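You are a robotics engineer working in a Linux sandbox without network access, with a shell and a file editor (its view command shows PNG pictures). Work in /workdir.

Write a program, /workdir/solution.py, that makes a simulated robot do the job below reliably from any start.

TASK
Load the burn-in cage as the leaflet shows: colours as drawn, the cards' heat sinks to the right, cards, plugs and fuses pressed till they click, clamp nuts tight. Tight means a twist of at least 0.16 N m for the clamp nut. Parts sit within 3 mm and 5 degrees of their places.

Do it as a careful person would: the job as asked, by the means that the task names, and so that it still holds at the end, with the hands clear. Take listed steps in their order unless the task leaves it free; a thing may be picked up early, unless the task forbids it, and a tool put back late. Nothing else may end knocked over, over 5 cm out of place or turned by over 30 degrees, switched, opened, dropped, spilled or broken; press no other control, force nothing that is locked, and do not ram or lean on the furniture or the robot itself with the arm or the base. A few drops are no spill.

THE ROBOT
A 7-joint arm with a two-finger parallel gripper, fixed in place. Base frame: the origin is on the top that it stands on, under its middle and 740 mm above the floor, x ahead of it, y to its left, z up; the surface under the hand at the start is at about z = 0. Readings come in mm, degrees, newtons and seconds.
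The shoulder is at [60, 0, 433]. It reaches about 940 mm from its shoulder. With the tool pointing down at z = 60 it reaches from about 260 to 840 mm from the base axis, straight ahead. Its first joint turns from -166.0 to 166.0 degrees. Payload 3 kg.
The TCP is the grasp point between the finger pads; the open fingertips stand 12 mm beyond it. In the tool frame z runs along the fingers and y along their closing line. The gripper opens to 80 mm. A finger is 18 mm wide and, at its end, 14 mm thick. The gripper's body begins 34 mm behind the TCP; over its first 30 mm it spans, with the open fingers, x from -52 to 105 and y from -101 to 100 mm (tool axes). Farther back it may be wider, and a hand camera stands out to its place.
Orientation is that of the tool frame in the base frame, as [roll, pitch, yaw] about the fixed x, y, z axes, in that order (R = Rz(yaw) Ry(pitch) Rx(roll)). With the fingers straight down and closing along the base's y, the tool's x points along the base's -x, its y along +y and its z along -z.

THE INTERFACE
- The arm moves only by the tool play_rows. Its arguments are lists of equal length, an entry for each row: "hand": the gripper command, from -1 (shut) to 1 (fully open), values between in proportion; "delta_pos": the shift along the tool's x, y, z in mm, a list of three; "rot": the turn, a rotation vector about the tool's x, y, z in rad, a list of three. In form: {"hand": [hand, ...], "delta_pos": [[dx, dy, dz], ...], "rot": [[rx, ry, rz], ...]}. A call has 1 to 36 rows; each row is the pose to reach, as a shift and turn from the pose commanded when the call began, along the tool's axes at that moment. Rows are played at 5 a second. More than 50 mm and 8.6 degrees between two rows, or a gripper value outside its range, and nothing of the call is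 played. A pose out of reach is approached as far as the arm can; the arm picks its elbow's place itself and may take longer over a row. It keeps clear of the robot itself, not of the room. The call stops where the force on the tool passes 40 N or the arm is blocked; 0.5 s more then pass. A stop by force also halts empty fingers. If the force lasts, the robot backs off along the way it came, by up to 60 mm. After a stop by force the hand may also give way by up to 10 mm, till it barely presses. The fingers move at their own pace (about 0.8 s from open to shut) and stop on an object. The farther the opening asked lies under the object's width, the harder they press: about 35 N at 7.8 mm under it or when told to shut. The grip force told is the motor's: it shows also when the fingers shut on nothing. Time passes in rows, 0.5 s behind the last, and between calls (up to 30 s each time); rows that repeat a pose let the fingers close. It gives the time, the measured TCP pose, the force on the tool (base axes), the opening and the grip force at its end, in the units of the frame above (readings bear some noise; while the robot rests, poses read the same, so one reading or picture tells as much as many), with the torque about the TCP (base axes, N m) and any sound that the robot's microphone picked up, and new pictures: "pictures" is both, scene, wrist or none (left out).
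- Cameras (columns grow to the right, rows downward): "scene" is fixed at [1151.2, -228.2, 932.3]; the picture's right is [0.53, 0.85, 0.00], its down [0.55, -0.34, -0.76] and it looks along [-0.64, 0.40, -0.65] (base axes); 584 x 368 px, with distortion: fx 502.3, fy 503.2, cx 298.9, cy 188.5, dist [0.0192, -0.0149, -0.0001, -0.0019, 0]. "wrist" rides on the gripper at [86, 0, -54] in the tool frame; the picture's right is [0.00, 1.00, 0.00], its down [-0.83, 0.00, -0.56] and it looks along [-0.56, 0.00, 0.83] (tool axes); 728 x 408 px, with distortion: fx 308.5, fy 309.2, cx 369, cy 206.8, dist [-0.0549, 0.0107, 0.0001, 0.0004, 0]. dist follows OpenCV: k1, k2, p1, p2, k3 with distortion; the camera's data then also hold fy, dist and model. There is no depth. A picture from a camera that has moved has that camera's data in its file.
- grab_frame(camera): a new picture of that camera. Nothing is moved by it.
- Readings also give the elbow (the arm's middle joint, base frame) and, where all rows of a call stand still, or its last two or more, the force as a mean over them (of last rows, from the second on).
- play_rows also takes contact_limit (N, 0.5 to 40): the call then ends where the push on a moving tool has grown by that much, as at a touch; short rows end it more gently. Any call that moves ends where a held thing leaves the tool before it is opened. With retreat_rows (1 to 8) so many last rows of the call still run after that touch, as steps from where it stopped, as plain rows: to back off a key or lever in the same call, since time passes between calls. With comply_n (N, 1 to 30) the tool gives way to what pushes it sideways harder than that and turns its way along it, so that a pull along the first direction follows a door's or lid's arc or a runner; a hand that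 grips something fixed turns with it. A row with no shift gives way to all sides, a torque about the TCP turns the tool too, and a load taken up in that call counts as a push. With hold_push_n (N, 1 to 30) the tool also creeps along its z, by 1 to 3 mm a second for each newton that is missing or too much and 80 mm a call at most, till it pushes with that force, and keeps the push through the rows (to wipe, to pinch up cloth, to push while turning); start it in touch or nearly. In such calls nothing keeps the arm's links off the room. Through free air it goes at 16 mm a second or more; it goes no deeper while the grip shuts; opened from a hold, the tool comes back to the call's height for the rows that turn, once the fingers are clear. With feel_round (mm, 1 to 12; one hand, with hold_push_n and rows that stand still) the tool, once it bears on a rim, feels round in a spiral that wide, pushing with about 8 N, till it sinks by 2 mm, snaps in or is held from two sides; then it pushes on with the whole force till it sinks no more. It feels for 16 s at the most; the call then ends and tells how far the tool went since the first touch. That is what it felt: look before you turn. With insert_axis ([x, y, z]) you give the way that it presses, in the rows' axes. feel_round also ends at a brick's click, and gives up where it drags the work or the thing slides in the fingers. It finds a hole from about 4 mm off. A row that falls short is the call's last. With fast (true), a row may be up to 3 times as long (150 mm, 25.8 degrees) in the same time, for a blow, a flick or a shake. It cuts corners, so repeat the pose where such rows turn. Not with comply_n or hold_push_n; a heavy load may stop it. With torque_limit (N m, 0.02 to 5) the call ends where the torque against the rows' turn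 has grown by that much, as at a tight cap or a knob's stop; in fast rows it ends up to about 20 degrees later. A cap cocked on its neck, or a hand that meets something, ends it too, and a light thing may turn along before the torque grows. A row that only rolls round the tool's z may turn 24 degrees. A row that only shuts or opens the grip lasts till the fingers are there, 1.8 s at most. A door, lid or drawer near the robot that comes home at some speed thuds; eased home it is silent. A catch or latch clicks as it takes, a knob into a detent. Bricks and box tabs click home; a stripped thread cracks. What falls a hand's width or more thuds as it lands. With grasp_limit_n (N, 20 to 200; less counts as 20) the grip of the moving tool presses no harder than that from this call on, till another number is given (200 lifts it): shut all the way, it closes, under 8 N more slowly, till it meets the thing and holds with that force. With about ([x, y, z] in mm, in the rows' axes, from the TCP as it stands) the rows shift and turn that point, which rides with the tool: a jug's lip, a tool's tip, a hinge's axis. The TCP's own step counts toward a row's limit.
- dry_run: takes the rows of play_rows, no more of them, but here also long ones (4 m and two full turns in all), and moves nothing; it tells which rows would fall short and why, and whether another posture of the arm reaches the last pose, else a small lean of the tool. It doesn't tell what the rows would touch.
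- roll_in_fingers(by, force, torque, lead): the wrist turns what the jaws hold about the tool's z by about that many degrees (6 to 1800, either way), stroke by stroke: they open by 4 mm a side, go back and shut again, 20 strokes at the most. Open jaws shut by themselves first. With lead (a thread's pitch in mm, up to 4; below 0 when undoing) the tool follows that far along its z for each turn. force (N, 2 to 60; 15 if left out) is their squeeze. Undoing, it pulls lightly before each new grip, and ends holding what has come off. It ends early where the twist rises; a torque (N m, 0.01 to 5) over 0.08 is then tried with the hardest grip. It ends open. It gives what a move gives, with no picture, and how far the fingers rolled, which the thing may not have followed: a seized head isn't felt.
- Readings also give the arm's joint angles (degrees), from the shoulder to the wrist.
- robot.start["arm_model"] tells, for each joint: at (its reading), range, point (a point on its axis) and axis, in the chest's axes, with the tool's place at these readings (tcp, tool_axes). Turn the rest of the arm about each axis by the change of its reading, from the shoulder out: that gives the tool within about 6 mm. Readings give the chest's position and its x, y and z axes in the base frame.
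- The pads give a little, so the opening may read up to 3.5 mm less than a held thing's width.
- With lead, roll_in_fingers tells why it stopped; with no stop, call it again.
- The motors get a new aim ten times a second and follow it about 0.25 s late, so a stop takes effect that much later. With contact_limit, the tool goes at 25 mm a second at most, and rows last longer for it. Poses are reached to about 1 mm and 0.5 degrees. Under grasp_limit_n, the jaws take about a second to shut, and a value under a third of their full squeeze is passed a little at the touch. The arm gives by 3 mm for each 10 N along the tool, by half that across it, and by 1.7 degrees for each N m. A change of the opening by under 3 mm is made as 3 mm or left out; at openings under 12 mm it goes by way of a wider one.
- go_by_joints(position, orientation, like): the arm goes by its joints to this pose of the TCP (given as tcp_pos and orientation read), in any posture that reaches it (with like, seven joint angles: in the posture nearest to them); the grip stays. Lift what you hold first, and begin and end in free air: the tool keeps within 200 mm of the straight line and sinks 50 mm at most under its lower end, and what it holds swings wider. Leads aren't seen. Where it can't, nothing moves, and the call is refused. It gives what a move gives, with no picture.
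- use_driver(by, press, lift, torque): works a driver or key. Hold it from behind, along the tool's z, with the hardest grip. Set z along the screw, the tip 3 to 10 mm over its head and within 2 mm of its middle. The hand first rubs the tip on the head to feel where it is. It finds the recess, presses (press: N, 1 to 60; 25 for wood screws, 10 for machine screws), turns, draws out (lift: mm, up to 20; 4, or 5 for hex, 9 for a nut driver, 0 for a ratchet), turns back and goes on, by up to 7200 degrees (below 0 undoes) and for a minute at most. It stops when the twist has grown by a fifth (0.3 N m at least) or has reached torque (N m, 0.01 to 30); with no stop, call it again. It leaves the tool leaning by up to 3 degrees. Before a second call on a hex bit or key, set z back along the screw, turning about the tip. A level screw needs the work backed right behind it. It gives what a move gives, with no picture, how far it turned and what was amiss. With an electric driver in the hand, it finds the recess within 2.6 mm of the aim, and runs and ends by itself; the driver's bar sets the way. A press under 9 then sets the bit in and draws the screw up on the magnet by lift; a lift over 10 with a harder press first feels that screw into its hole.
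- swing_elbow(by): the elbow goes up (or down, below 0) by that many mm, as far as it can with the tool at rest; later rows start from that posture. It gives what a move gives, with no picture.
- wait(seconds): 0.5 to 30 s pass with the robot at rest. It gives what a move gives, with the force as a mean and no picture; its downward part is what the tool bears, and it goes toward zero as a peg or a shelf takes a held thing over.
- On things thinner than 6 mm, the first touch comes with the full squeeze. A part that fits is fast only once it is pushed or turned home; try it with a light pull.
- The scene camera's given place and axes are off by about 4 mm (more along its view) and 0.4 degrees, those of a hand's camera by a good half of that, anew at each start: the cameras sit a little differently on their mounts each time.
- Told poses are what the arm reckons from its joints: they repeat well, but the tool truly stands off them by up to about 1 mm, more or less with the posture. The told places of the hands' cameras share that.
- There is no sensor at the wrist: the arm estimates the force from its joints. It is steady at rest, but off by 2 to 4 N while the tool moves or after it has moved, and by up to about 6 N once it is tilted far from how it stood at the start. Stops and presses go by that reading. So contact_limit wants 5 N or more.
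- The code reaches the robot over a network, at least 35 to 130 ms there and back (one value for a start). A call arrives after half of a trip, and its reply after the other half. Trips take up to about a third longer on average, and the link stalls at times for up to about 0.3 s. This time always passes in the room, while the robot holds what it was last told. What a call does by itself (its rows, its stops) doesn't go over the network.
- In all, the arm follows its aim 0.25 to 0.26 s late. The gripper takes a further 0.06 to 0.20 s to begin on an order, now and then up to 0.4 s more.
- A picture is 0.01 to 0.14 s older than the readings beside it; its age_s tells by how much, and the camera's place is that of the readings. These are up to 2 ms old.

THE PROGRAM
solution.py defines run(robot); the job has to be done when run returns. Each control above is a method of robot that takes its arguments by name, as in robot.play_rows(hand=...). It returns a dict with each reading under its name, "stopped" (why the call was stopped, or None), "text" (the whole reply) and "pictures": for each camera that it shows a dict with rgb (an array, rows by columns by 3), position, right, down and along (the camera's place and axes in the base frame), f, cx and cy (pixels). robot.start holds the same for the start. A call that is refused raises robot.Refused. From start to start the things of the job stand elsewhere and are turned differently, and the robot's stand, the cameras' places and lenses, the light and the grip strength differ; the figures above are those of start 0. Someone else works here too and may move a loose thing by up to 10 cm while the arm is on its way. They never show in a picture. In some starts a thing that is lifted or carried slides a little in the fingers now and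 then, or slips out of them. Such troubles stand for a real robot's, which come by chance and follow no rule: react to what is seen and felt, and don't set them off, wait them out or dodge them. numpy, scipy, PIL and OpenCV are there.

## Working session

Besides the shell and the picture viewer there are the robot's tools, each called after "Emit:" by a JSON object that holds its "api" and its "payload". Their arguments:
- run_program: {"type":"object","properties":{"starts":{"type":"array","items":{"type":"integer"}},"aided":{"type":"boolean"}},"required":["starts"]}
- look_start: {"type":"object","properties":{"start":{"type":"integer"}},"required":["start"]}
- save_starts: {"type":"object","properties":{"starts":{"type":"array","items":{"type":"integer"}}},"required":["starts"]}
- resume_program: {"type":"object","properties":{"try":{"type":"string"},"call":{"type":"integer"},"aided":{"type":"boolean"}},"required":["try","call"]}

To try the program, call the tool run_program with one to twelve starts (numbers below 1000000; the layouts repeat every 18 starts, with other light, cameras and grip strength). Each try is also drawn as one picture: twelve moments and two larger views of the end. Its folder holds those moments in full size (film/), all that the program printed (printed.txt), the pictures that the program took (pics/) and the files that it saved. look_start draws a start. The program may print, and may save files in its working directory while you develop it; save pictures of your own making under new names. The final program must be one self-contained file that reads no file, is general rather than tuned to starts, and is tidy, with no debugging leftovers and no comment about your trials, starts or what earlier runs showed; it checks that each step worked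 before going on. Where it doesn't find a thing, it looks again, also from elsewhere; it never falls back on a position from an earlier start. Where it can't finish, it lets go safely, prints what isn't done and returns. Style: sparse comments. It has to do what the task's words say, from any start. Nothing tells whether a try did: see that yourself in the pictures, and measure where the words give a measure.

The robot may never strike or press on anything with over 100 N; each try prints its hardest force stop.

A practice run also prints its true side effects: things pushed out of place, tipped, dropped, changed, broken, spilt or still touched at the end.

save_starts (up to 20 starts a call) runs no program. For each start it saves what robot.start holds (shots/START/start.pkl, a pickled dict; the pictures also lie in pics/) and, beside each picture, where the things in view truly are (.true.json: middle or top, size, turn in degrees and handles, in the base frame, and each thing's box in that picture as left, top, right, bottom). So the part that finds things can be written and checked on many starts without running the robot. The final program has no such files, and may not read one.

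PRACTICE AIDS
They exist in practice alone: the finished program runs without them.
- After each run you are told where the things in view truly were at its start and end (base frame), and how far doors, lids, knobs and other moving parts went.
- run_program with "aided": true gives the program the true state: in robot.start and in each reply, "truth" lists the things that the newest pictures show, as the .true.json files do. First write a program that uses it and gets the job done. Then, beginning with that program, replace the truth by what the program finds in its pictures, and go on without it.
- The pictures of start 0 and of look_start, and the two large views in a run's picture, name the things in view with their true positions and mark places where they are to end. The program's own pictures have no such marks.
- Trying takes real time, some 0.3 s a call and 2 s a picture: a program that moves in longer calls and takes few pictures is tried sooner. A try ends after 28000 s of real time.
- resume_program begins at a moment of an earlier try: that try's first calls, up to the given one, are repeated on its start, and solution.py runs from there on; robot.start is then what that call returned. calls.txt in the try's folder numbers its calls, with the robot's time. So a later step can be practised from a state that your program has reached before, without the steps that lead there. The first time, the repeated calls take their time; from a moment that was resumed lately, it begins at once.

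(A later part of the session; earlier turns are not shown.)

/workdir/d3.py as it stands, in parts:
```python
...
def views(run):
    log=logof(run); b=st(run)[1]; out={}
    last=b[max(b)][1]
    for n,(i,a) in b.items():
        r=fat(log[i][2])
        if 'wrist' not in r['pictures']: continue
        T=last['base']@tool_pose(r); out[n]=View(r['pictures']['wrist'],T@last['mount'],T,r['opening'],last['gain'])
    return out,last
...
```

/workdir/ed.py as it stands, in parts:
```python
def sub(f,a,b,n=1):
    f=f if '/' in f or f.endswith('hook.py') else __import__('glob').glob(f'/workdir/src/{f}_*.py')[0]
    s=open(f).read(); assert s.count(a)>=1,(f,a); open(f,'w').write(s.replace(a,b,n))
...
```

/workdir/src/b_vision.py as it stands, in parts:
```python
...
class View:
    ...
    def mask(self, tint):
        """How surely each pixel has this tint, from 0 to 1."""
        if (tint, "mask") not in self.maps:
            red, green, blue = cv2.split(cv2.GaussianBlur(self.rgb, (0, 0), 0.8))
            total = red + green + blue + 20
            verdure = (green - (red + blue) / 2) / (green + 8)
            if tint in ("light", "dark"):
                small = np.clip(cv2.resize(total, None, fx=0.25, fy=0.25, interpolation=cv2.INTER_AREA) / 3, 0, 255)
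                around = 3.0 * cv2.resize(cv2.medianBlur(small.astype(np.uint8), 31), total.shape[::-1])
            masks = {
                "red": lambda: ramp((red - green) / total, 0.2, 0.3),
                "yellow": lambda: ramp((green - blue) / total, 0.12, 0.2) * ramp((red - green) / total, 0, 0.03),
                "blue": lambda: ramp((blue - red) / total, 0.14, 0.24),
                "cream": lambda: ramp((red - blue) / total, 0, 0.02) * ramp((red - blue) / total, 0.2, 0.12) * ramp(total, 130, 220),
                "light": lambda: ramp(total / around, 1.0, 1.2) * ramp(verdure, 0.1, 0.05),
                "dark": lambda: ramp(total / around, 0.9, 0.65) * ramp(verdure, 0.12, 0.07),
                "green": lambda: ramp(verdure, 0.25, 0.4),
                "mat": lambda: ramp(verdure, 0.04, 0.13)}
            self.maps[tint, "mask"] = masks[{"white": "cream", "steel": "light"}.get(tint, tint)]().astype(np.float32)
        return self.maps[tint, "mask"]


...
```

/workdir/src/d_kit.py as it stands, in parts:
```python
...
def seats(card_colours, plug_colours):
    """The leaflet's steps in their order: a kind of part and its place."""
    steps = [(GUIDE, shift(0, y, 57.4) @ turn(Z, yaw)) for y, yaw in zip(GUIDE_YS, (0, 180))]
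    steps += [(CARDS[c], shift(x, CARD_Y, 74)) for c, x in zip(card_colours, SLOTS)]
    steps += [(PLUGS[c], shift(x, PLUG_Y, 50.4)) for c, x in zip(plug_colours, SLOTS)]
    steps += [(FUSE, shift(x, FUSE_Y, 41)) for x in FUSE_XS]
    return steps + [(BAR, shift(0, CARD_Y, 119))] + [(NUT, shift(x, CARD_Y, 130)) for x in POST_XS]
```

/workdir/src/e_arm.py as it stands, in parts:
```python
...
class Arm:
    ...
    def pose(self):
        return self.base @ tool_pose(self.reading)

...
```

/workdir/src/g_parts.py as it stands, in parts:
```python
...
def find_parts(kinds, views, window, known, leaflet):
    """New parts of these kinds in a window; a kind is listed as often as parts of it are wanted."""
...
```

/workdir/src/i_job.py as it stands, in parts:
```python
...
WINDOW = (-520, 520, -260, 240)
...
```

```bash
cd /workdir && cat src/h_plan.py; cat hook.py x_drop.py build.py ed.py tr.sh
```

```text
# ---------------------------------------------------------------- choosing grips

REGRIP_COST = 14.0


class Stance:
    """The hand round a part at a pose: the grip, the arm's joints and how wide the fingers may open."""

    def __init__(self, grip, pose, joints, opening, cost):
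        self.grip, self.pose, self.joints, self.opening, self.cost = grip, pose, joints, opening, cost
        self.tool = pose @ grip.pose


def cheapest(options):
    return min(filter(None, options), key=lambda option: option.cost, default=None)


def lifted(boxes, heights):
    return np.concatenate([carry(shift(z=height), boxes) for height in heights])


def stance(arm, grip, pose, obstacles, cost=0.0, width=None):
    """How well the hand can come down on a part in this grip and leave again, or None."""
    tool, width = pose @ grip.pose, width or grip.width
    if tool[2, 2] > -0.45 or abs(tool[2, 1]) > 0.45:
        return None
    hand = carry(tool, HAND_BOXES)
    low = clearance(hand, GROUND_BOXES)
    if low < 4 or clearance(carry(tool, finger_boxes(width + 4)), GROUND_BOXES) < 0.8:
        return None
    near = obstacles[clearance(box((-30, -30, -10), (30, 30, 60), shift(*tool[:3, 3]))[None], obstacles, each=True) < 150]
    low = min(low, clearance(lifted(hand, (0, 30, 70)), np.concatenate([near, carry(arm.base, TRUNK_BOXES)])))
    if low < 3:
        return None
    room, spare = -1.0, 0.0
    for play in (5.0, 3.5, 2.5, 1.5) if width else (0.0,):
        if (play or 5) > room:
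            fingers = lifted(carry(tool, finger_boxes(width + 2 * play)), (0, 14, 28, 50))
            room, spare = max((room, spare), (min(clearance(fingers, near), play or 5), play))
    found = room > 0.3 and arm.posture(tool)
    above = found and arm.posture(shift(z=60) @ tool, found[0])
    if not above:
        return None
    if clearance(arm_boxes([arm.shoulder @ f for f in link_frames(found[0])]), np.concatenate([obstacles, GROUND_BOXES])) < 10:
        return None
    cost += grip.cost + (found[1] + above[1]) / 2 + 8 * (1 + tool[2, 2]) + 12 * tool[2, 1] ** 2
    cost += 8 * max(0, 1 - room / 4) ** 2 + 8 * max(0, 1 - low / 14) ** 2 + max(0, np.abs(above[0] - found[0]).max() - 30) / 10
    return Stance(grip, pose, found[0], width + 2 * spare, cost)


def taking(arm, kind, grip, pose, obstacles, skews=(0,)):
    """The best stance to pick a part up; in a skewed one, the closing fingers turn the part."""
    options = []
    for same, skew in itertools.product(kind.same, skews):
        across = kind.span(grip.pose[:3, 0]) * abs(np.sin(np.radians(skew)))
        width = grip.width * np.cos(np.radians(skew)) + across
        options.append(stance(arm, grip, about(pose, np.r_[0, 0, 0, 0, 0, skew]) @ same, obstacles, abs(skew) / 3, width))
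    return cheapest(options)


def putting(arm, kind, grip, pose, obstacles):
    """The best stance to set a part down on the mat; from a slight tilt it settles by itself."""
    options = []
    for same in kind.same:
        tool = pose @ same @ grip.pose
        for tilt in (0, 10 * np.sign(-tool[2, 0])) if abs(tool[2, 0]) > 0.5 else (0,):
            tilted = about(pose @ same, np.r_[0, 0, 0, tool[:3, 1] * tilt])
            rise = apply(pose, kind.shape.corners)[:, 2].min() - apply(tilted, kind.shape.corners)[:, 2].min()
            options.append(stance(arm, grip, shift(z=rise) @ tilted, obstacles, abs(tilt) / 10))
    return cheapest(options)


def free_spots(part, obstacles, count=6):
    """Open places on the mat where a part can be set down to be gripped anew."""
    points = level_grid(MAT, 15, MAT_Z).reshape(-1, 3)
    size = part.kind.span(unit(np.ones(3))) / 2
    room = np.array([clearance(box((-1, -1, 0), (1, 1, 60), shift(*point))[None], obstacles) for point in points])
    worth = np.minimum(room, size + 60) - np.linalg.norm(points - part.pose[:3, 3], axis=1) / 14
    worth[(room < size + 10) | (inside(points, MAT) < size + 8)] = -np.inf
    spots = []
    while len(spots) < count and np.isfinite(worth.max()):
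        spots.append(points[np.argmax(worth)])
        worth[np.linalg.norm(points - spots[-1], axis=1) < 55] = -np.inf
    return spots


class Move:
    """One carry of a part, to its seat or to a place where it will rest and be gripped anew."""

    def __init__(self, cost, take, put, rest):
        self.cost, self.take, self.put, self.rest = cost, take, put, rest


class Planner:
    """Finds the cheapest chain of grips that brings a part to its seat."""

    def __init__(self, arm, part, seat):
        self.arm, self.part, self.kind, self.seat = arm, part, part.kind, seat
        self.obstacles = arm.obstacles(without=part)
        for name in ("take", "when_held", "floor", "when_lying"):
            setattr(self, name, functools.cache(getattr(self, name)))

    def stops(self):
        yaws = range(0, 180 if self.kind in (FUSE, BAR) else 360, 30)
        rests = [turn(Z, yaw) @ rest for rest in self.kind.rests for yaw in yaws if not (self.kind is NUT and yaw and rest[2, 2] > 0.5)]
        return [shift(*spot) @ rest for spot in free_spots(self.part, self.obstacles) for rest in rests]

    def take(self, stop, grip):
        if stop is not None:
            return taking(self.arm, self.kind, grip, self.stops[stop], self.obstacles)
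        found = taking(self.arm, self.kind, grip, self.part.pose, self.obstacles)
        if not found and self.kind.name == "plug" and not grip.final and (self.part.pose @ grip.pose)[2, 2] < -0.9:
            found = taking(self.arm, self.kind, grip, self.part.pose, self.obstacles, (-25, -14, 14, 25))
        return found

    def when_held(self, grip, regrips):
        if not regrips:
            poses = [shift(z=self.kind.freed) @ self.seat @ same for same in self.kind.same if grip.final]
            put = cheapest(stance(self.arm, grip, pose, self.obstacles) for pose in poses)
            return put and Move(put.cost, None, put, None)
        best, floor = None, self.floor(regrips)
        for stop, rest in enumerate(self.stops):
            detour = norm(rest[:3, 3] - self.part.pose[:3, 3]) / 80
            if floor + detour + 2 < (best.cost if best else np.inf) and any((rest @ same @ grip.pose)[2, 2] < -0.45 for same in self.kind.same):
                then = self.when_lying(stop, regrips - 1)
                put = then and putting(self.arm, self.kind, grip, rest, self.obstacles)
                best = cheapest([best, put and Move(put.cost + REGRIP_COST + detour + then.cost, None, put, rest)])
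        return best

    def floor(self, regrips):
        """The least that a held part's way can cost with so many regrips."""
        best = cheapest(self.when_held(grip, 0) for grip in self.kind.grips)
        return best.cost + (REGRIP_COST + 5 * (regrips > 1)) * regrips if best else np.inf

    def when_lying(self, stop, regrips):
        """The first move from a stop, or with None from where the part is, with just so many regrips."""
        best = None
        takes = [self.take(stop, grip) for grip in self.kind.grips if regrips or self.when_held(grip, 0)]
        for take in sorted(filter(None, takes), key=lambda take: take.cost):
            if take.cost + self.floor(regrips) < (best.cost if best else np.inf):
                then = self.when_held(take.grip, regrips)
                best = cheapest([best, then and Move(take.cost + then.cost, take, then.put, then.rest)])
        return best


def choose_move(arm, parts, seat):
    """Of these like parts, the one that is easiest to bring to the seat, and its first move."""
    planners, best = [Planner(arm, part, seat) for part in parts], (None, None)
    for regrips in range(4):
        for planner in planners:
            if best[1] and best[1].cost < planner.floor(regrips) + 3 * regrips:
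                continue
            move = planner.when_lying(None, regrips)
            if move and not (best[1] and best[1].cost <= move.cost):
                best = planner.part, move
    return best


import pickle as _pickle, time as _time, base64 as _b64, traceback as _tb
np.set_printoptions(suppress=True, precision=2, linewidth=220)
_KINDS = {k.label: k for k in [GUIDE, FUSE, BAR, NUT, *CARDS.values(), *PLUGS.values()]}
class _Spy:
    def __init__(s, robot):
        s._r, s.Refused, s.start, s.log, s.states, s.bases = robot, robot.Refused, dict(robot.start), [], {}, {}
        if 'arm_model' not in s.start:
            s.start['arm_model'] = dict(range=[[-164.0, 164.0], [-99.0, 99.0], [-164.0, 164.0], [6.0, 174.0], [-164.0, 164.0], [-33.0, 179.0], [-209.0, 119.0]], point=[[60., 0, 0]])
        s.log.append(('start', {}, s._lean(s.start))); s.f = open('trace.txt', 'w'); s.arm = None; s.n = _FIRST
    def _lean(s, r):
        r = dict(r); r['pictures'] = {k: {a: (cv2.imencode('.png', b)[1] if a == 'rgb' else b) for a, b in p.items()} for k, p in (r.get('pictures') or {}).items()}
        return r
    def __getattr__(s, name):
        def call(**kw):
            s.n += 1
            try: r = getattr(s._r, name)(**kw)
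            except s.Refused as e:
                s.log.append((name, kw, str(e))); print(s.n, name, 'REFUSED', e, file=s.f, flush=True); raise
            s.log.append((name, kw, s._lean(r)))
            a = s.arm
            if a and r.get('pictures'): s.bases[s.n] = (len(s.log) - 1, _dump(a))
            if 'tcp_pos' in r:
                P = (a.base if a else np.eye(4)) @ tool_pose(r)
                extra = [l for l in r['text'].split('\n') if not l.startswith(('chest', 'elbow', 'joints allow', 'tcp_pos', 'orientation', 'time', 'contact_force', 'torque', 'opening', 'grip_force', 'joint angles', 'mean force', 'pictures', 'truth'))]
                opts = {k: v for k, v in kw.items() if k not in ('hand', 'delta_pos', 'rot', 'position', 'orientation', 'like')}
                print(s.n, name[:4], f"t{r['time']:.0f}", P[:3, 3].round(1), 'F', np.round((a.base[:3, :3] if a else np.eye(3)) @ r['contact_force'], 0), 'o', r['opening'], 'q', np.round(r['joint angles']).astype(int), opts or '', '; '.join(extra)[:300], file=s.f, flush=True)
                if r.get('truth') and a and r.get('pictures') and a.parts:
                    things = r['truth']['things'] if isinstance(r['truth'], dict) and 'things' in r['truth'] else r['truth']
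                    try:
                        t = min(things, key=lambda t: norm(apply(a.base, t['centre']) - P[:3, 3]))
                        print('  T', t['name'], apply(a.base, t['centre']).round(1), round(wrap(t['yaw'] + heading(a.base[:, 0]))), t['tilt'], file=s.f, flush=True)
                    except Exception as e: print('  T?', e, file=s.f)
            return r
        return call
    def note(s, *a):
        print('#', *a, file=s.f, flush=True)
def note(*a):
    if a[0] == 'TROUBLE': print('!', _SPY.n, a[1])
    if _SPY: _SPY.note(*a)
def describe(st):
    T = st.tool; return f"{T[:3,3].round().astype(int).tolist()} yaw{heading(np.cross(T[:3,1],Z)*-1):.0f} lean{np.degrees(np.arcsin(-T[2,0])):.0f}/{np.degrees(np.arcsin(T[2,1])):.0f} w{st.grip.width:.0f}+{st.opening-st.grip.width:.0f} c{st.cost:.1f}"
def _dump(a):
    d = {k: v for k, v in vars(a).items() if k not in ('robot', 'reading', 'parts', 'held')}
    d['parts'] = [{**vars(p), 'kind': p.kind.label} for p in a.parts]
    d['held'] = a.parts.index(a.held) if a.held in a.parts else None
    return copy.deepcopy(d)
def _load(a, d):
    d = dict(d); parts = []
    for v in d.pop('parts'):
        p = Part(_KINDS[v['kind']], v['pose']); vars(p).update({**v, 'kind': p.kind}); parts.append(p)
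    held = d.pop('held'); vars(a).update(d); a.parts = parts; a.held = None if held is None else parts[held]
def checkpoint(job):
    _SPY.states[_SPY.n] = dict(arm=_dump(job.arm), steps=[k.colour for k, _ in job.steps[2:14]], done=job.done, lodged=job.arm.parts.index(job.lodged) if job.lodged else None)
    note('CHECKPOINT', _SPY.n, 'step', job.done)
def restore(job):
    if _STATE:
        d = _pickle.loads(_b64.b64decode(_STATE)); _load(job.arm, d['arm']); job.done = d['done']; job.steps = seats(d['steps'][:6], d['steps'][6:])
        job.arm.fixtures['cage'] = CAGE_BOXES; job.lodged = None if d.get('lodged') is None else job.arm.parts[d['lodged']]
_SPY = None
_Arm_init = Arm.__init__
def _init(self, robot):
    _Arm_init(self, robot)
    if isinstance(robot, _Spy): robot.arm = self
Arm.__init__ = _init
_run = run
def run(robot):
    global _SPY
    _SPY = _Spy(robot); t = _time.process_time()
    try: _run(_SPY)
    except Exception: print(_tb.format_exc()[-(900 if 'subset done' not in _tb.format_exc() else 12):])
    finally:
        _SPY.f.close(); _pickle.dump(_SPY.log, open('log.pkl', 'wb')); _pickle.dump((_SPY.states, _SPY.bases), open('states.pkl', 'wb')); print('calls', _SPY.n, 'cpu', round(_time.process_time() - t))
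_STATE, _FIRST = None, 0
import os as _os
_ID = int(_os.getcwd().rsplit('start', 1)[1])
def _work(self):
    self.prepare(); arm = self.arm; rng = np.random.default_rng(_ID)
    def rise(height):
        if not arm.held: return Job.rise(self, height)
        heights = [h for h in (3, 8, 15, 25, 40, 60, 80) if h < height] + [height]; k = rng.integers(3, 6)
        rows = [inverse(arm.aim) @ up(h, arm.aim) for h in heights]; w = arm.held_width + 4.5; arm.held = None
        arm.call('play_rows', hand=[-1 if i < k else w / 40 - 1 for i in range(len(rows))], delta_pos=[r[:3, 3].tolist() for r in rows], rot=[[0, 0, 0]] * len(rows))
        arm.aim = arm.pose; arm.width = w; note('dropped at row', k)
    self.rise = rise
    done = []
    for k in (0, 1, 2, 3, 4):
        kind, seat = self.steps[k + (k > 1) * int(rng.integers(0, 2))]
        try:
            part, move = choose_move(arm, [p for p in self.loose(kind) if p not in done], seat)
            if not move: continue
            done.append(part)
            self.pick(part, move.take) or self.pick(part, choose_move(arm, [part], seat)[1].take)
            arm.line(up(40, arm.aim)); arm.grip(80)
        except Trouble as t:
            note('TROUBLE', t); self.free_hand()
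    self.sweep(ROUND[:5], square=3); self.sweep([(-270, 20)] * 1, yaws=(0, 30, -30)); self.sweep([(-270, 20)] * 1, yaws=(180, 150, 210))
    for t in arm.reading['truth']['things'] if isinstance(arm.reading['truth'], dict) else arm.reading['truth']:
        if 'card' in t['name']: note('END', t['name'], apply(arm.base, t['centre']).round(), round(wrap(t['yaw'] + heading(arm.base[:, 0]))), t['tilt'])
Job.work = _work
import sys,glob,pickle,base64
s=''.join(open(f).read() for f in sorted(glob.glob('/workdir/src/*.py')))+open('/workdir/hook.py').read()
if len(sys.argv)>2:
    st=pickle.load(open(f'/workdir/runs/{sys.argv[1]}/states.pkl','rb'))[0][int(sys.argv[2])]
    s+=f'_STATE,_FIRST={base64.b64encode(pickle.dumps(st))!r},{sys.argv[2]}\n'
for f in sys.argv[3:]: s+=open(f).read()
open('/workdir/solution.py','w').write(s); compile(s,'s','exec')
def sub(f,a,b,n=1):
    f=f if '/' in f or f.endswith('hook.py') else __import__('glob').glob(f'/workdir/src/{f}_*.py')[0]
    s=open(f).read(); assert s.count(a)>=1,(f,a); open(f,'w').write(s.replace(a,b,n))
def between(f,a,b,new):
    f=__import__('glob').glob(f'/workdir/src/{f}_*.py')[0]
    s=open(f).read(); i=s.index(a); j=len(s) if b is None else s.index(b,i+1); open(f,'w').write(s[:i]+new+s[j:])
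#!/bin/bash
# tr.sh run from to
awk -v a=$2 -v b=$3 '/^[0-9]/{n=$1} n>=a && n<=b' runs/$1/trace.txt | sed "s/  */ /g; s/the force on the tool changed.*/touch/; s/{'pictures': 'wrist'}/pic/; s/'contact_limit'/cl/; s/ q \[[^]]*\]/${4:+&}/" | cut -c1-${W:-210}
```

```bash
cd /workdir && cat src/i_job.py; cat dev.py d3.py d6.py sub.py
```

```text
# ---------------------------------------------------------------- the job

NUT_TORQUE, NUT_PITCH = 0.28, 0.8
MOST_MOVES, MOST_MISHAPS = 20, 3
WINDOW = (-520, 520, -260, 240)
ROUND = [(-340, -10), (-210, -10), (-290, 130), (-120, 150), (60, 215), (200, 150), (350, 130), (400, -70), (270, -110), (170, -60)]
WIDER_ROUND = [(-440, 60), (-330, 40), (-250, -120), (-60, -130), (-50, 0), (50, 60), (90, -150), (180, 0), (300, 30), (320, -190),
               (460, -130), (460, 100), (280, 190)]


def up(height, pose):
    return shift(z=height) @ pose


class Job:
    def __init__(self, robot):
        self.arm = Arm(robot)
        self.steps, self.done = [], 0
        self.way_back, self.lodged = None, None

    # -- looking round

    def sweep(self, places, **options):
        views = (self.arm.look_at(np.array([x, y, 15.0]), 250, **options) for x, y in places)
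        return [view for view in views if view]

    def prepare(self):
        arm = self.arm
        views = locate_kit(arm) + self.sweep(ROUND, square=3)
        self.steps = seats(*self.read_leaflet(views))
        self.take_stock(views)
        racked = [part for part in arm.parts if part.kind.name == "card" and part.pose[2, 2] > 0.95]
        arm.fixtures["rack"] = np.array([box((-6, -47, -42), (6, 47, -4), part.pose) for part in racked]).reshape(-1, 4, 4)
        del arm.fixtures["unknown"]

    def read_leaflet(self, views):
        arm, sheet = self.arm, find_leaflet(views)
        for x in (100, -50, 250, -200):
            if sheet is None:
                views = views + self.sweep([(x, 230)], yaws=(60, 90, 120, 240, 270, 300))
                sheet = find_leaflet(views)
        if sheet is None:
            raise Trouble("the leaflet was not found")
        arm.fixtures["leaflet"] = leaflet_boxes(sheet)
        readings = [found for found in (read_colours(view, sheet) for view in views) if found]
        for distance, leans in ((230, (-15, 0)), (260, (0, 15)), (210, (-30, -15)), (300, (15, 0, -15))):
            view = arm.look_at(apply(sheet, DRAWING_AT), distance, range(30, 151, 15), leans, square=1)
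            found = view and read_colours(view, sheet)
            if found in readings:
                return found
            readings += [found] if found else []
        if not readings:
            raise Trouble("the leaflet could not be read")
        return max(readings, key=readings.count)

    def take_stock(self, views):
        arm = self.arm
        placed = [part for part in arm.parts if part.seated] + [self.lodged] * bool(self.lodged)
        wanted = [kind for kind, _ in self.steps[len(placed):]]
        arm.parts = placed + find_parts(wanted, views, WINDOW, placed, arm.fixtures["leaflet"])
        arm.fixtures["clutter"] = find_clutter(views, arm.parts)
        note("stock", len(arm.parts), *[f"{p.kind.label[0] + p.kind.name[0]}{p.pose[:3, 3].round().astype(int).tolist()}{p.score:.2f}".replace(' ', '') for p in arm.parts if not p.seated])

    def loose(self, kind):
        return [part for part in self.arm.parts if part.kind is kind and not part.seated]

    def search(self, kind):
        """Looks for all loose parts again, and from more places if none of this kind shows."""
        views = self.sweep(ROUND, square=3)
        self.take_stock(views)
        if not self.loose(kind):
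            self.take_stock(views + self.sweep(WIDER_ROUND, leans=(-15, -30, 0)))

    def sight(self, part, views):
        """Refits a part that lies under the camera and tells how far its pose changed."""
        pose, share = fit_resting(part.kind, part.pose, views, blockers_near(self.arm.parts, part.pose, part))
        change = gap(pose, part.pose)
        note("sight", part.kind.label, pose[:3, 3], np.array(change), round(share, 2))
        if share < 0.42:
            raise Trouble(f"the {part.kind.label} is not where it was")
        part.pose = pose
        return change

    def sits(self, kind, seat, heights, views):
        """The height at which these views show a part of this kind in its place, or None."""
        blockers = [p.blocker for p in self.arm.parts if p.seated]
        fits = [fit_part(kind, up(height, seat), views, (1, 1, 1, 1.5, 1.5, 1.5), (5, 3, 2, 2), blockers) for height in heights]
        pose, share = max(fits, key=lambda found: found[1])
        aside, height = norm((pose - seat)[:2, 3]), (pose - seat)[2, 3]
        note("sits", kind.label, (pose - seat)[:3, 3], rotation_of(inverse(seat) @ pose), round(share, 2))
        if share > 0.5 and aside < 2.8 and min(heights) - 2.5 < height < max(heights) + 2.5 and gap(pose, seat)[1] < 5:
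            return height
        return None

    def views_of(self, seat):
        sides = ((0, 30, -30, 60, -60), (180, 150, 210, 120, 240))
        views = (self.arm.look_at(seat[:3, 3], 230, 90 + np.array(yaws)) for yaws in sides)
        return [view for view in views if view]

    # -- picking up

    def pick(self, part, take):
        """Takes a part; gives up without a touch, for a new plan, if it lies otherwise than was planned for."""
        arm, offset = self.arm, inverse(part.pose) @ take.tool
        arm.travel(up(70, take.tool), take.joints)
        arm.width = max(take.opening, 50)
        views = [arm.look()]
        distance, angle = self.sight(part, views)
        if distance > 2.5 or angle > 6 and part.kind is not NUT:
            return False
        arm.width = take.opening
        views.append(arm.look(up(26, part.pose @ offset)))
        self.sight(part, views)
        tool = part.pose @ offset
        if not arm.line(tool, 5, contact_limit=7):
            if arm.pose[2, 3] > tool[2, 3] + 1.6:
                raise Trouble(f"the fingers met something at the {part.kind.label}")
            arm.line(tool)
        if not -3.6 < arm.grip(0) - take.grip.width < 1.5:
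            arm.grip(take.opening)
            raise Trouble(f"the {part.kind.label} was not gripped well")
        miss = inverse(arm.pose) @ tool
        arm.held, arm.held_width = part, arm.reading["opening"]
        arm.hold = take.grip.pose @ inverse(nudge(np.r_[miss[0, 3], 0, miss[2, 3], 0, rotation_of(miss)[1], 0]))
        self.way_back = Stance(take.grip, tool @ inverse(take.grip.pose), take.joints, take.opening, 0.0)
        self.rise(part.kind.clear + 40)
        return True

    def rise(self, height):
        """Goes straight up, slowly at first."""
        arm = self.arm
        heights = [h for h in (3, 8, 15, 25, 40, 60, 80, 100, 125) if h < height] + [height]
        if not arm.play([up(h, arm.aim) for h in heights]):
            raise Trouble("the hand was stopped on its way up")

    def check_hold(self, view):
        arm = self.arm
        hold, share = fit_held(arm.held.kind, arm.hold, view)
        note("hold", arm.held.kind.label, (inverse(hold) @ arm.hold @ (0, 0, 8, 1))[[0, 2]] - (0, 8), round(rotation_of(inverse(hold) @ arm.hold)[1], 1), round(share, 2))
        if share > 0.45:
            arm.hold = hold

    # -- setting down

    def held_pose(self):
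        return self.arm.pose @ inverse(self.arm.hold)

    def let_go(self, opening, pose):
        arm = self.arm
        arm.grip(opening)
        arm.held.pose, arm.held = pose, None

    def set_down(self, put, rest):
        arm = self.arm
        height = 45 + arm.held.kind.clear * (arm.held.kind.name == "card")
        arm.travel(up(height, put.pose) @ arm.hold, put.joints)
        self.check_hold(arm.look())
        arm.line(up(height - 35, put.pose) @ arm.hold, 15, 0)
        for _ in range(2):
            arm.line(up(-2.5, put.pose) @ arm.hold, 2, contact_limit=5)
            landed = self.held_pose()
            note("set down", landed[:3, 3] - put.pose[:3, 3])
            if landed[2, 3] < put.pose[2, 3] + 4:
                self.let_go(put.opening, shift(*(landed - put.pose)[:2, 3]) @ rest)
                return self.rise(45)
        raise Trouble("something lies where a part was to be set down")

    def true_seat(self, view, seat):
        """The seat as this view of the board shows it."""
        arm = self.arm
        view = view.without([apply(self.held_pose(), arm.held.kind.shape.corners)] if arm.held else [])
        origin, _, share = fit_board([view], (1, 1, 0.4, 0.02, 0.02, 0.3), (4, 3, 2, 2), [p.blocker for p in arm.parts if p.seated])
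        note("board", (origin @ seat - seat)[:3, 3], rotation_of(origin)[2].round(2), round(share, 2))
        return origin @ seat if share > 0.4 else seat

    def set_in(self, put, seat):
        """Lowers the held part into its place, drives it home where the grip allows, lets go and rises."""
        arm, part, kind = self.arm, self.arm.held, self.arm.held.kind
        turned, target = inverse(up(kind.freed, seat)) @ put.pose, seat

        def tool(height):
            return up(height, target) @ turned @ arm.hold

        def height():
            return self.held_pose()[2, 3] - target[2, 3]

        arm.travel(tool(kind.clear + 55), put.joints)
        view, clicks = arm.look(), arm.clicks
        self.check_hold(view)
        target = self.true_seat(view, seat)
        for attempt in range(5):
            view = arm.look(tool(kind.clear + 12), 15)
            self.check_hold(view)
            target = self.true_seat(view, seat)
            distance, angle = gap(arm.hold, put.grip.pose)
            if (distance > 3 or angle > 4) and not stance(arm, Grip(arm.hold, put.grip.width, 0, True), put.pose, arm.obstacles()):
                raise Trouble(f"the {kind.label} has slid too far in the fingers")
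            arm.line(tool(kind.clear + 4), 5)
            arm.line(tool(kind.proud - 4), 3, contact_limit=7)
            note("set in", kind.label, (self.held_pose() - target)[:3, 3])
            if attempt and kind.entered < height() < kind.clear + 2:
                arm.play([arm.aim] * 3, hold_push_n=8, feel_round=1.0 + attempt, insert_axis=(-arm.aim[2, :3]).tolist())
                note("felt", (self.held_pose() - target)[:3, 3])
            if height() < kind.entered + 0.15 * attempt:
                break
        else:
            raise Trouble(f"the {kind.label} did not go in")
        if kind.clicks and not kind.freed and arm.clicks == clicks:
            arm.line(up(-11 - height(), arm.aim), 1.5, 0, contact_limit=25)
            note("pushed", height(), arm.clicks - clicks)
        part.home = arm.clicks > clicks and height() < 2 if kind.clicks else kind is not NUT
        if kind is NUT:
            arm.held = None
            return self.tighten(part)
        self.let_go(put.opening, up(height(), seat) @ turned)
        self.rise(28)

    def press(self, part, seat):
        """Presses a part that has been set in with the shut fingers till it clicks."""
        arm, top = self.arm, (part.kind.boxes[:, 2, 3] + part.kind.boxes[:, 3, 2]).max()
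        obstacles, options = arm.obstacles(without=part), []
        for yaw, lean in itertools.product(range(0, 360, 15), (0, -8, 8)):
            grip = Grip(hand_down((0, 0, top + 12 + abs(lean) / 8), yaw, lean), 0, abs(lean) / 3, True)
            options.append(stance(arm, grip, seat, obstacles, gap(seat @ grip.pose, arm.aim)[1] / 20))
        way, clicks = cheapest(options), arm.clicks
        if not way:
            raise Trouble(f"there is no room to press the {part.kind.label}")
        note("press way", describe(way))
        arm.grip(0)
        above = up(part.kind.proud + 10, way.tool)
        if gap(above, arm.aim)[0] > 50 or gap(above, arm.aim)[1] > 10:
            arm.travel(up(40, way.tool), way.joints)
        arm.line(above, 10)
        for force in (8, 16, 24, 34):
            arm.line(up(-14, way.tool), 1.5, 0, contact_limit=force)
            depth = arm.pose[2, 3] - way.tool[2, 3]
            note("press", force, round(depth, 1), arm.clicks - clicks)
            if arm.clicks > clicks or depth < -3:
                break
        self.rise(35)
        if not -3 < depth < (2.5 if arm.clicks > clicks else 1):
            raise Trouble(f"the {part.kind.label} did not click home")
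        part.home = True

    def reach_round(self, part):
        """Brings the open fingers round a nut that sits on its stud."""
        arm = self.arm
        way = taking(arm, NUT, NUT.grips[0], part.pose, arm.obstacles(without=part))
        if not way:
            raise Trouble("a nut on its stud is out of reach")
        arm.travel(up(50, way.tool), way.joints)
        arm.width = way.opening
        if not arm.line(way.tool, 5, contact_limit=7):
            raise Trouble("the fingers met something at a nut")

    def tighten(self, part):
        arm = self.arm
        for _ in range(4):
            arm.call("roll_in_fingers", by=1800, force=20, torque=NUT_TORQUE, lead=NUT_PITCH)
            arm.aim, arm.width = arm.pose, arm.reading["opening"]
            note("rolled", arm.reading["fingers rolled"], arm.pose[2, 3].round(1), arm.reading["stopped"])
            part.home = "torque asked for" in arm.reading["text"]
            if part.home:
                break
        self.rise(35)
        if not part.home:
            raise Trouble("a nut did not come tight")

    # -- the steps

    def plan(self, kind, seat):
        """The next move; a part that has fallen onto the board goes first."""
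        parts = self.loose(kind)
        for choice in ([p for p in parts if inside(p.pose[:3, 3], BOARD_EDGE) > -15], parts):
            part, move = choose_move(self.arm, choice, seat)
            if move:
                note("move", kind.label, round(move.cost), describe(move.take), describe(move.put))
                return part, move
        raise Trouble(f"no {kind.label} was found within reach")

    def advance(self, kind, seat):
        """Makes one move toward a step's end and tells whether the step is done."""
        arm, part, self.lodged = self.arm, self.lodged, None
        if not part:
            part, move = self.plan(kind, seat)
            if not self.pick(part, move.take):
                return False
            if move.rest is not None:
                self.set_down(move.put, move.rest)
                return False
            self.set_in(move.put, seat)
        if kind.clicks and not part.home:
            self.press(part, seat)
        if kind is NUT and not part.home:
            self.reach_round(part)
            self.tighten(part)
        part.pose = seat
        seen = self.sits(kind, seat, [0], [arm.look(up(45, arm.aim))])
        if not kind.clicks and seen is None and self.sits(kind, seat, [0], self.views_of(seat)) is None:
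            raise Trouble(f"the {kind.label} does not sit right")
        part.seated = True
        return True

    def free_hand(self):
        """Rises with open fingers, after putting back what they still hold."""
        arm = self.arm
        arm.aim = arm.pose
        if arm.slipped:
            self.let_go(self.way_back.opening, arm.held.pose)
        self.rise(np.clip(190 - arm.aim[2, 3], 20, 90))
        if arm.held:
            self.set_down(self.way_back, self.way_back.pose)
            self.rise(40)
        arm.grip(80)

    def recover(self, kind, seat):
        """Finds out anew where the parts are; the one at work may be in its place already."""
        self.free_hand()
        height = self.sits(kind, seat, {0, kind.proud}, self.views_of(seat))
        self.lodged = None if height is None else Part(kind, up(height, seat))
        self.search(kind)

    def do_step(self, kind, seat):
        mishaps, troubled = 0, False
        for _ in range(MOST_MOVES):
            try:
                if troubled:
                    self.recover(kind, seat)
                troubled = False
                checkpoint(self)
                if self.advance(kind, seat):
                    return
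            except Trouble as trouble:
                note("TROUBLE", trouble)
                mishaps, troubled = mishaps + 1, True
                if mishaps > MOST_MISHAPS:
                    raise
        raise Trouble(f"the {kind.label} could not be brought to its place")

    def work(self):
        if not self.steps:
            self.prepare()
        for kind, seat in self.steps[self.done:]:
            self.do_step(kind, seat)
            self.done += 1


def run(robot):
    job = Job(robot)
    restore(job)
    try:
        job.work()
        print("The cage is loaded.")
    except Trouble as trouble:
        undone = ", ".join(kind.label for kind, _ in job.steps[job.done:]) or "all steps"
        print(f"Stopped because {trouble}. Not done: {undone}.")
    for _ in range(2):
        with contextlib.suppress(Trouble):
            return job.free_hand()
import glob, pickle, json, sys, time
for _f in sorted(glob.glob('/workdir/src/*.py')): exec(compile(open(_f).read(),_f,'exec'))
def load(run, frame=np.eye(4), corr=np.zeros(6)):
    out=[]
    for r in pickle.load(open(glob.glob(f'/workdir/runs/{run}*/log.pkl')[0],'rb')):
        tool=tool_pose(dict(tcp_pos=r['tcp'],orientation=r['ori']))
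        out.append(View(r['pic'],inverse(frame)@View.told_pose(r['pic'])@nudge(corr),inverse(frame)@tool,r['opening']))
    return out
def draw(view,items,scale=2,crop=None,gamma=.75,wire=False):
    im=(255*(view.rgb[...,::-1]/255.)**gamma).astype(np.uint8)
    o=np.zeros(2)
    if crop is not None:
        if len(crop)==2: 
            c=np.round(view.project(np.array(crop[0],float))).astype(int); h=crop[1]
            c=np.clip(c,h,view.size-h); crop=(c[0]-h,c[1]-h,c[0]+h,c[1]+h)
        im=im[crop[1]:crop[3],crop[0]:crop[2]]; o=np.array(crop[:2])
    im=cv2.resize(im,None,fx=scale,fy=scale,interpolation=cv2.INTER_CUBIC)
    for shape,c in items:
        if c.shape==(4,4): c=apply(c,shape.corners)
        if wire:
            P=np.concatenate([np.linspace(c[i],c[j],int(2+norm(c[i]-c[j])*1.0)) for i,j,_,_ in shape.edges])
        else:
            f=shape.outline(c,view,view.pose,2.)
            if not f: continue
            P=c[f[0]]+f[2][:,None]*(c[f[1]]-c[f[0]])+f[4]*(not wire)
        P=P[~shape.hides(c,P-(0 if wire else f[4]),view.pose[:3,3])]
        for p in (view.project(P)-o+.5)*scale-.5: cv2.circle(im,tuple(np.round(p*4).astype(int)),3,(255,0,255),-1,cv2.LINE_AA,2)
    return im
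def tile(ims,cols,out='v/a.png'):
    h=max(i.shape[0] for i in ims); w=max(i.shape[1] for i in ims); rows=(len(ims)+cols-1)//cols
    M=np.zeros((rows*h,cols*w,3),np.uint8)
    for k,i in enumerate(ims): M[k//cols*h:k//cols*h+i.shape[0],k%cols*w:k%cols*w+i.shape[1]]=i
    cv2.imwrite('/workdir/'+out,M)
def tri(obs):
    A=np.zeros((3,3)); b=np.zeros(3)
    for v,uv in obs:
        d=unit(v.rays([uv])[0]); M=np.eye(3)-np.outer(d,d); A+=M; b+=M@v.pose[:3,3]
    P=np.linalg.solve(A,b)
    return P.round(1),[np.round(v.project(P)-uv,1) for v,uv in obs]
np.set_printoptions(suppress=True,precision=2,linewidth=180)
MOUNT0=shift(86,0,-54)@twist([-26.8,-26.8,87.1])
def load2(run, frame=np.eye(4), corr=np.zeros(6), fine=False):
    out=[]
    for r in pickle.load(open(glob.glob(f'/workdir/runs/{run}*/log.pkl')[0],'rb')):
        tool=tool_pose(dict(tcp_pos=r['tcp'],orientation=r['ori']))
        if fine: tool[:3,:3]=View.told_pose(r['pic'])[:3,:3]@MOUNT0[:3,:3].T
        out.append(View(r['pic'],inverse(frame)@tool@MOUNT0@nudge(corr),inverse(frame)@tool,r['opening']))
    return out
def fat(r):
    if isinstance(r,str): return r
    r=dict(r); r['pictures']={k:{a:(cv2.imdecode(b,1) if a=='rgb' else b) for a,b in p.items()} for k,p in r['pictures'].items()}
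    return r
def logof(run): return pickle.load(open(glob.glob(f'/workdir/runs/{run}/log.pkl')[0],'rb'))
def views_of(run,cal=None):
    base,mount=cal or pickle.load(open(f'/workdir/runs/{run}/cal.pkl','rb'))[:2]; out={}
    for n,(name,kw,r) in enumerate(logof(run)):
        if n and not isinstance(r,str) and 'wrist' in r['pictures'] and 'tcp_pos' in r:
            r=fat(r); T=base@tool_pose(r); out[n]=View(r['pictures']['wrist'],T@mount,T,r['opening'])
    return out
def bgr(v,g=.8): return (255*(np.clip(v.rgb[...,::-1],0,255)/255.)**g).astype(np.uint8)

def shapefit(build,g,views,reaches=(8,6,4,3,2,2),spread=3):
    names=list(g); g0=np.array(list(g.values()),float)
    S=build(*g0); c0=S.corners; D=[(build(*(g0+e*.1)).corners-c0)*10 for e in np.eye(len(g0))]
    st=lambda x:(c0+sum(d*v for d,v in zip(D,x)),[v.pose for v in views])
    x,sh=fit(S,views,st,[spread]*len(g0),reaches)
    print({n:round(float(v),2) for n,v in zip(names,g0+x)},round(sh,2))
    return S,st(x)[0]
from dev import *
def st(run): return pickle.load(open(f'runs/{run}/states.pkl','rb'))
def views(run):
    log=logof(run); b=st(run)[1]; out={}
    last=b[max(b)][1]
    for n,(i,a) in b.items():
        r=fat(log[i][2])
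        if 'wrist' not in r['pictures']: continue
        T=last['base']@tool_pose(r); out[n]=View(r['pictures']['wrist'],T@last['mount'],T,r['opening'],last['gain'])
    return out,last
if __name__=='__main__':
  ims=[]
  for s in (18,19,29,32):
    V,a=views(f'009_start{s}'); ks=sorted(V)
    sheet=find_leaflet([V[k] for k in ks[:15]]); print(s,apply(sheet,(102,48.5,0)),heading(sheet[:,0]))
    for k in ks[-2:]:
        v=V[k]; im=bgr(v); c=np.round(v.project(apply(sheet,(102,48.5,0)))).astype(int)
        x0,y0=max(c[0]-90,0),max(c[1]-70,0); im=cv2.resize(im[y0:y0+140,x0:x0+180],None,fx=3,fy=3,interpolation=cv2.INTER_CUBIC)
        for heights in ((56.5, 67), (31, 36)):
            spots = np.array([[(102 + x * 11.8 / 32 + dx, y + dy, 0) for y in heights for dx in (-0.8, 0.8) for dy in (-0.8, 0.8)] for x in SLOTS])
            uv = v.project(apply(sheet, spots))
            for p in uv.reshape(-1,2): cv2.circle(im,tuple(np.round((p-(x0,y0)+.5)*3).astype(int)),1,(255,0,255),-1)
            print(np.median(sample(v.rgb, uv), 1).round().astype(int).tolist(), v.shows(uv).all())
        ims.append(im)
  tile(ims,2)
from d3 import *
KINDS={k.label:k for k in [GUIDE,FUSE,BAR,NUT,*CARDS.values(),*PLUGS.values()]}
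def state_at(run,n):
    b=st(run)[1]; return b[n][1]
def next_state(run,n):
    b=st(run)[1]; return b[min(k for k in b if k>n)][1]
def view_at(run,ns):
    log=logof(run); b=st(run)[1]; out=[]
    for n in ns:
        i,a=b[n]; r=fat(log[i][2]); T=a['base']@tool_pose(r); out.append(View(r['pictures']['wrist'],T@a['mount'],T,r['opening'],a['gain']))
    return out
def crop(v,P,h=45,size=400,items=()):
    return draw(v,items,size/(2*h),(P,h),.65)
def arm_at(run,n,key=None):
    """An Arm in the state it had after call n, with the world of the latest picture or checkpoint."""
    log=logof(run); cps,b=st(run); first=min(b); off=first-b[first][0]
    cands=[(k,0,v[1]) for k,v in b.items() if k<=n]+[(k,1,v['arm']) for k,v in cps.items() if k<=n]
    d=dict(max(cands,key=lambda c:c[:2])[2]) if cands else {}
    class R: start=fat(log[0][2])
    arm=Arm(R)
    if d:
        parts=[]
        for v in d.pop('parts'):
            p=Part(KINDS[v['kind']],v['pose']); vars(p).update({**v,'kind':p.kind}); parts.append(p)
        held=d.pop('held'); vars(arm).update(d); arm.parts=parts; arm.held=None if held is None else parts[held]
    arm.reading=fat(log[n-off if b else n][2]); arm.aim=arm.pose
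    return arm
import os as _os
_ID = int(_os.getcwd().rsplit('start', 1)[1])
_SUB = {18: [16, 17, 18], 19: [14, 15, 16, 17, 18], 20: [8, 9, 10], 27: [14, 15, 16, 17, 18], 29: [16, 17, 18], 32: [8, 9, 10, 14]}[_ID]
_prepare = Job.prepare
def _prep(self):
    _prepare(self); self.all = self.steps
    self.steps = [self.all[k] for k in _SUB] + [s for k, s in enumerate(self.all) if k not in _SUB]
Job.prepare = _prep
_advance = Job.advance
def _adv(self, kind, seat):
    if self.done >= len(_SUB): raise SystemError('subset done')
    return _advance(self, kind, seat)
Job.advance = _adv
```

```bash
cd /workdir && python3 - <<'E'
from ed import *
sub('b','''        if (tint, "mask") not in self.maps:
''','''        tint = {"white": "cream", "steel": "light"}.get(tint, tint)
        if (tint, "mask") not in self.maps:
''')
sub('b','masks[{"white": "cream", "steel": "light"}.get(tint, tint)]()','masks[tint]()')
E
ls runs | tail -20
cat > d11.py <<'E'
from d6 import *
import time
run='010_start45'
V,a=views(run); ks=sorted(V)[:17]
steps=seats(['red','blue','yellow','yellow','red','blue'],['red','blue','yellow','yellow','red','blue'])
t=time.time()
P=find_parts([k for k,_ in steps],[V[k] for k in ks if k>8],WINDOW,[],a['fixtures']['leaflet'])
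print(time.time()-t,[(p.kind.label,p.pose[:3,3].round().tolist(),round(p.score,2)) for p in P])
E
python3 d11.py
```

```text
007_start9
008_start1
009_start18
009_start19
009_start20
009_start27
009_start29
009_start32
010_start36
010_start38
010_start39
010_start45
010_start47
010_start50
011_start54
011_start56
011_start57
011_start63
011_start65
011_start68
41.915313959121704 [('guide', [-258.0, 95.0, 33.0], 0.6), ('guide', [-258.0, 151.0, 33.0], 0.57), ('blue card', [-354.0, 17.0, 50.0], 0.62), ('yellow card', [-210.0, 17.0, 50.0], 0.56), ('red card', [-174.0, 17.0, 50.0], 0.6), ('red card', [-246.0, 17.0, 50.0], 0.54), ('yellow card', [-319.0, 17.0, 50.0], 0.49), ('blue card', [-283.0, 17.0, 50.0], 0.44), ('blue plug', [290.0, -89.0, 17.0], 0.8), ('blue plug', [275.0, -9.0, 23.0], 0.78), ('red plug', [175.0, -10.0, 23.0], 0.73), ('red plug', [220.0, -50.0, 17.0], 0.72), ('yellow plug', [175.0, -56.0, 17.0], 0.71), ('yellow plug', [225.0, -9.0, 23.0], 0.62), ('fuse', [376.0, -102.0, 13.0], 0.63), ('fuse', [316.0, -4.0, 13.0], 0.61), ('bar', [260.0, 71.0, 20.0], 0.9), ('nut', [269.0, 140.0, 15.0], 0.84), ('nut', [178.0, 127.0, 15.0], 0.84)]
```

```bash
cd /workdir && python3 build.py && cat x_drop.py >> solution.py && python3 -c "compile(open('solution.py').read(),'s','exec')"
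```

```text
(no output)
```

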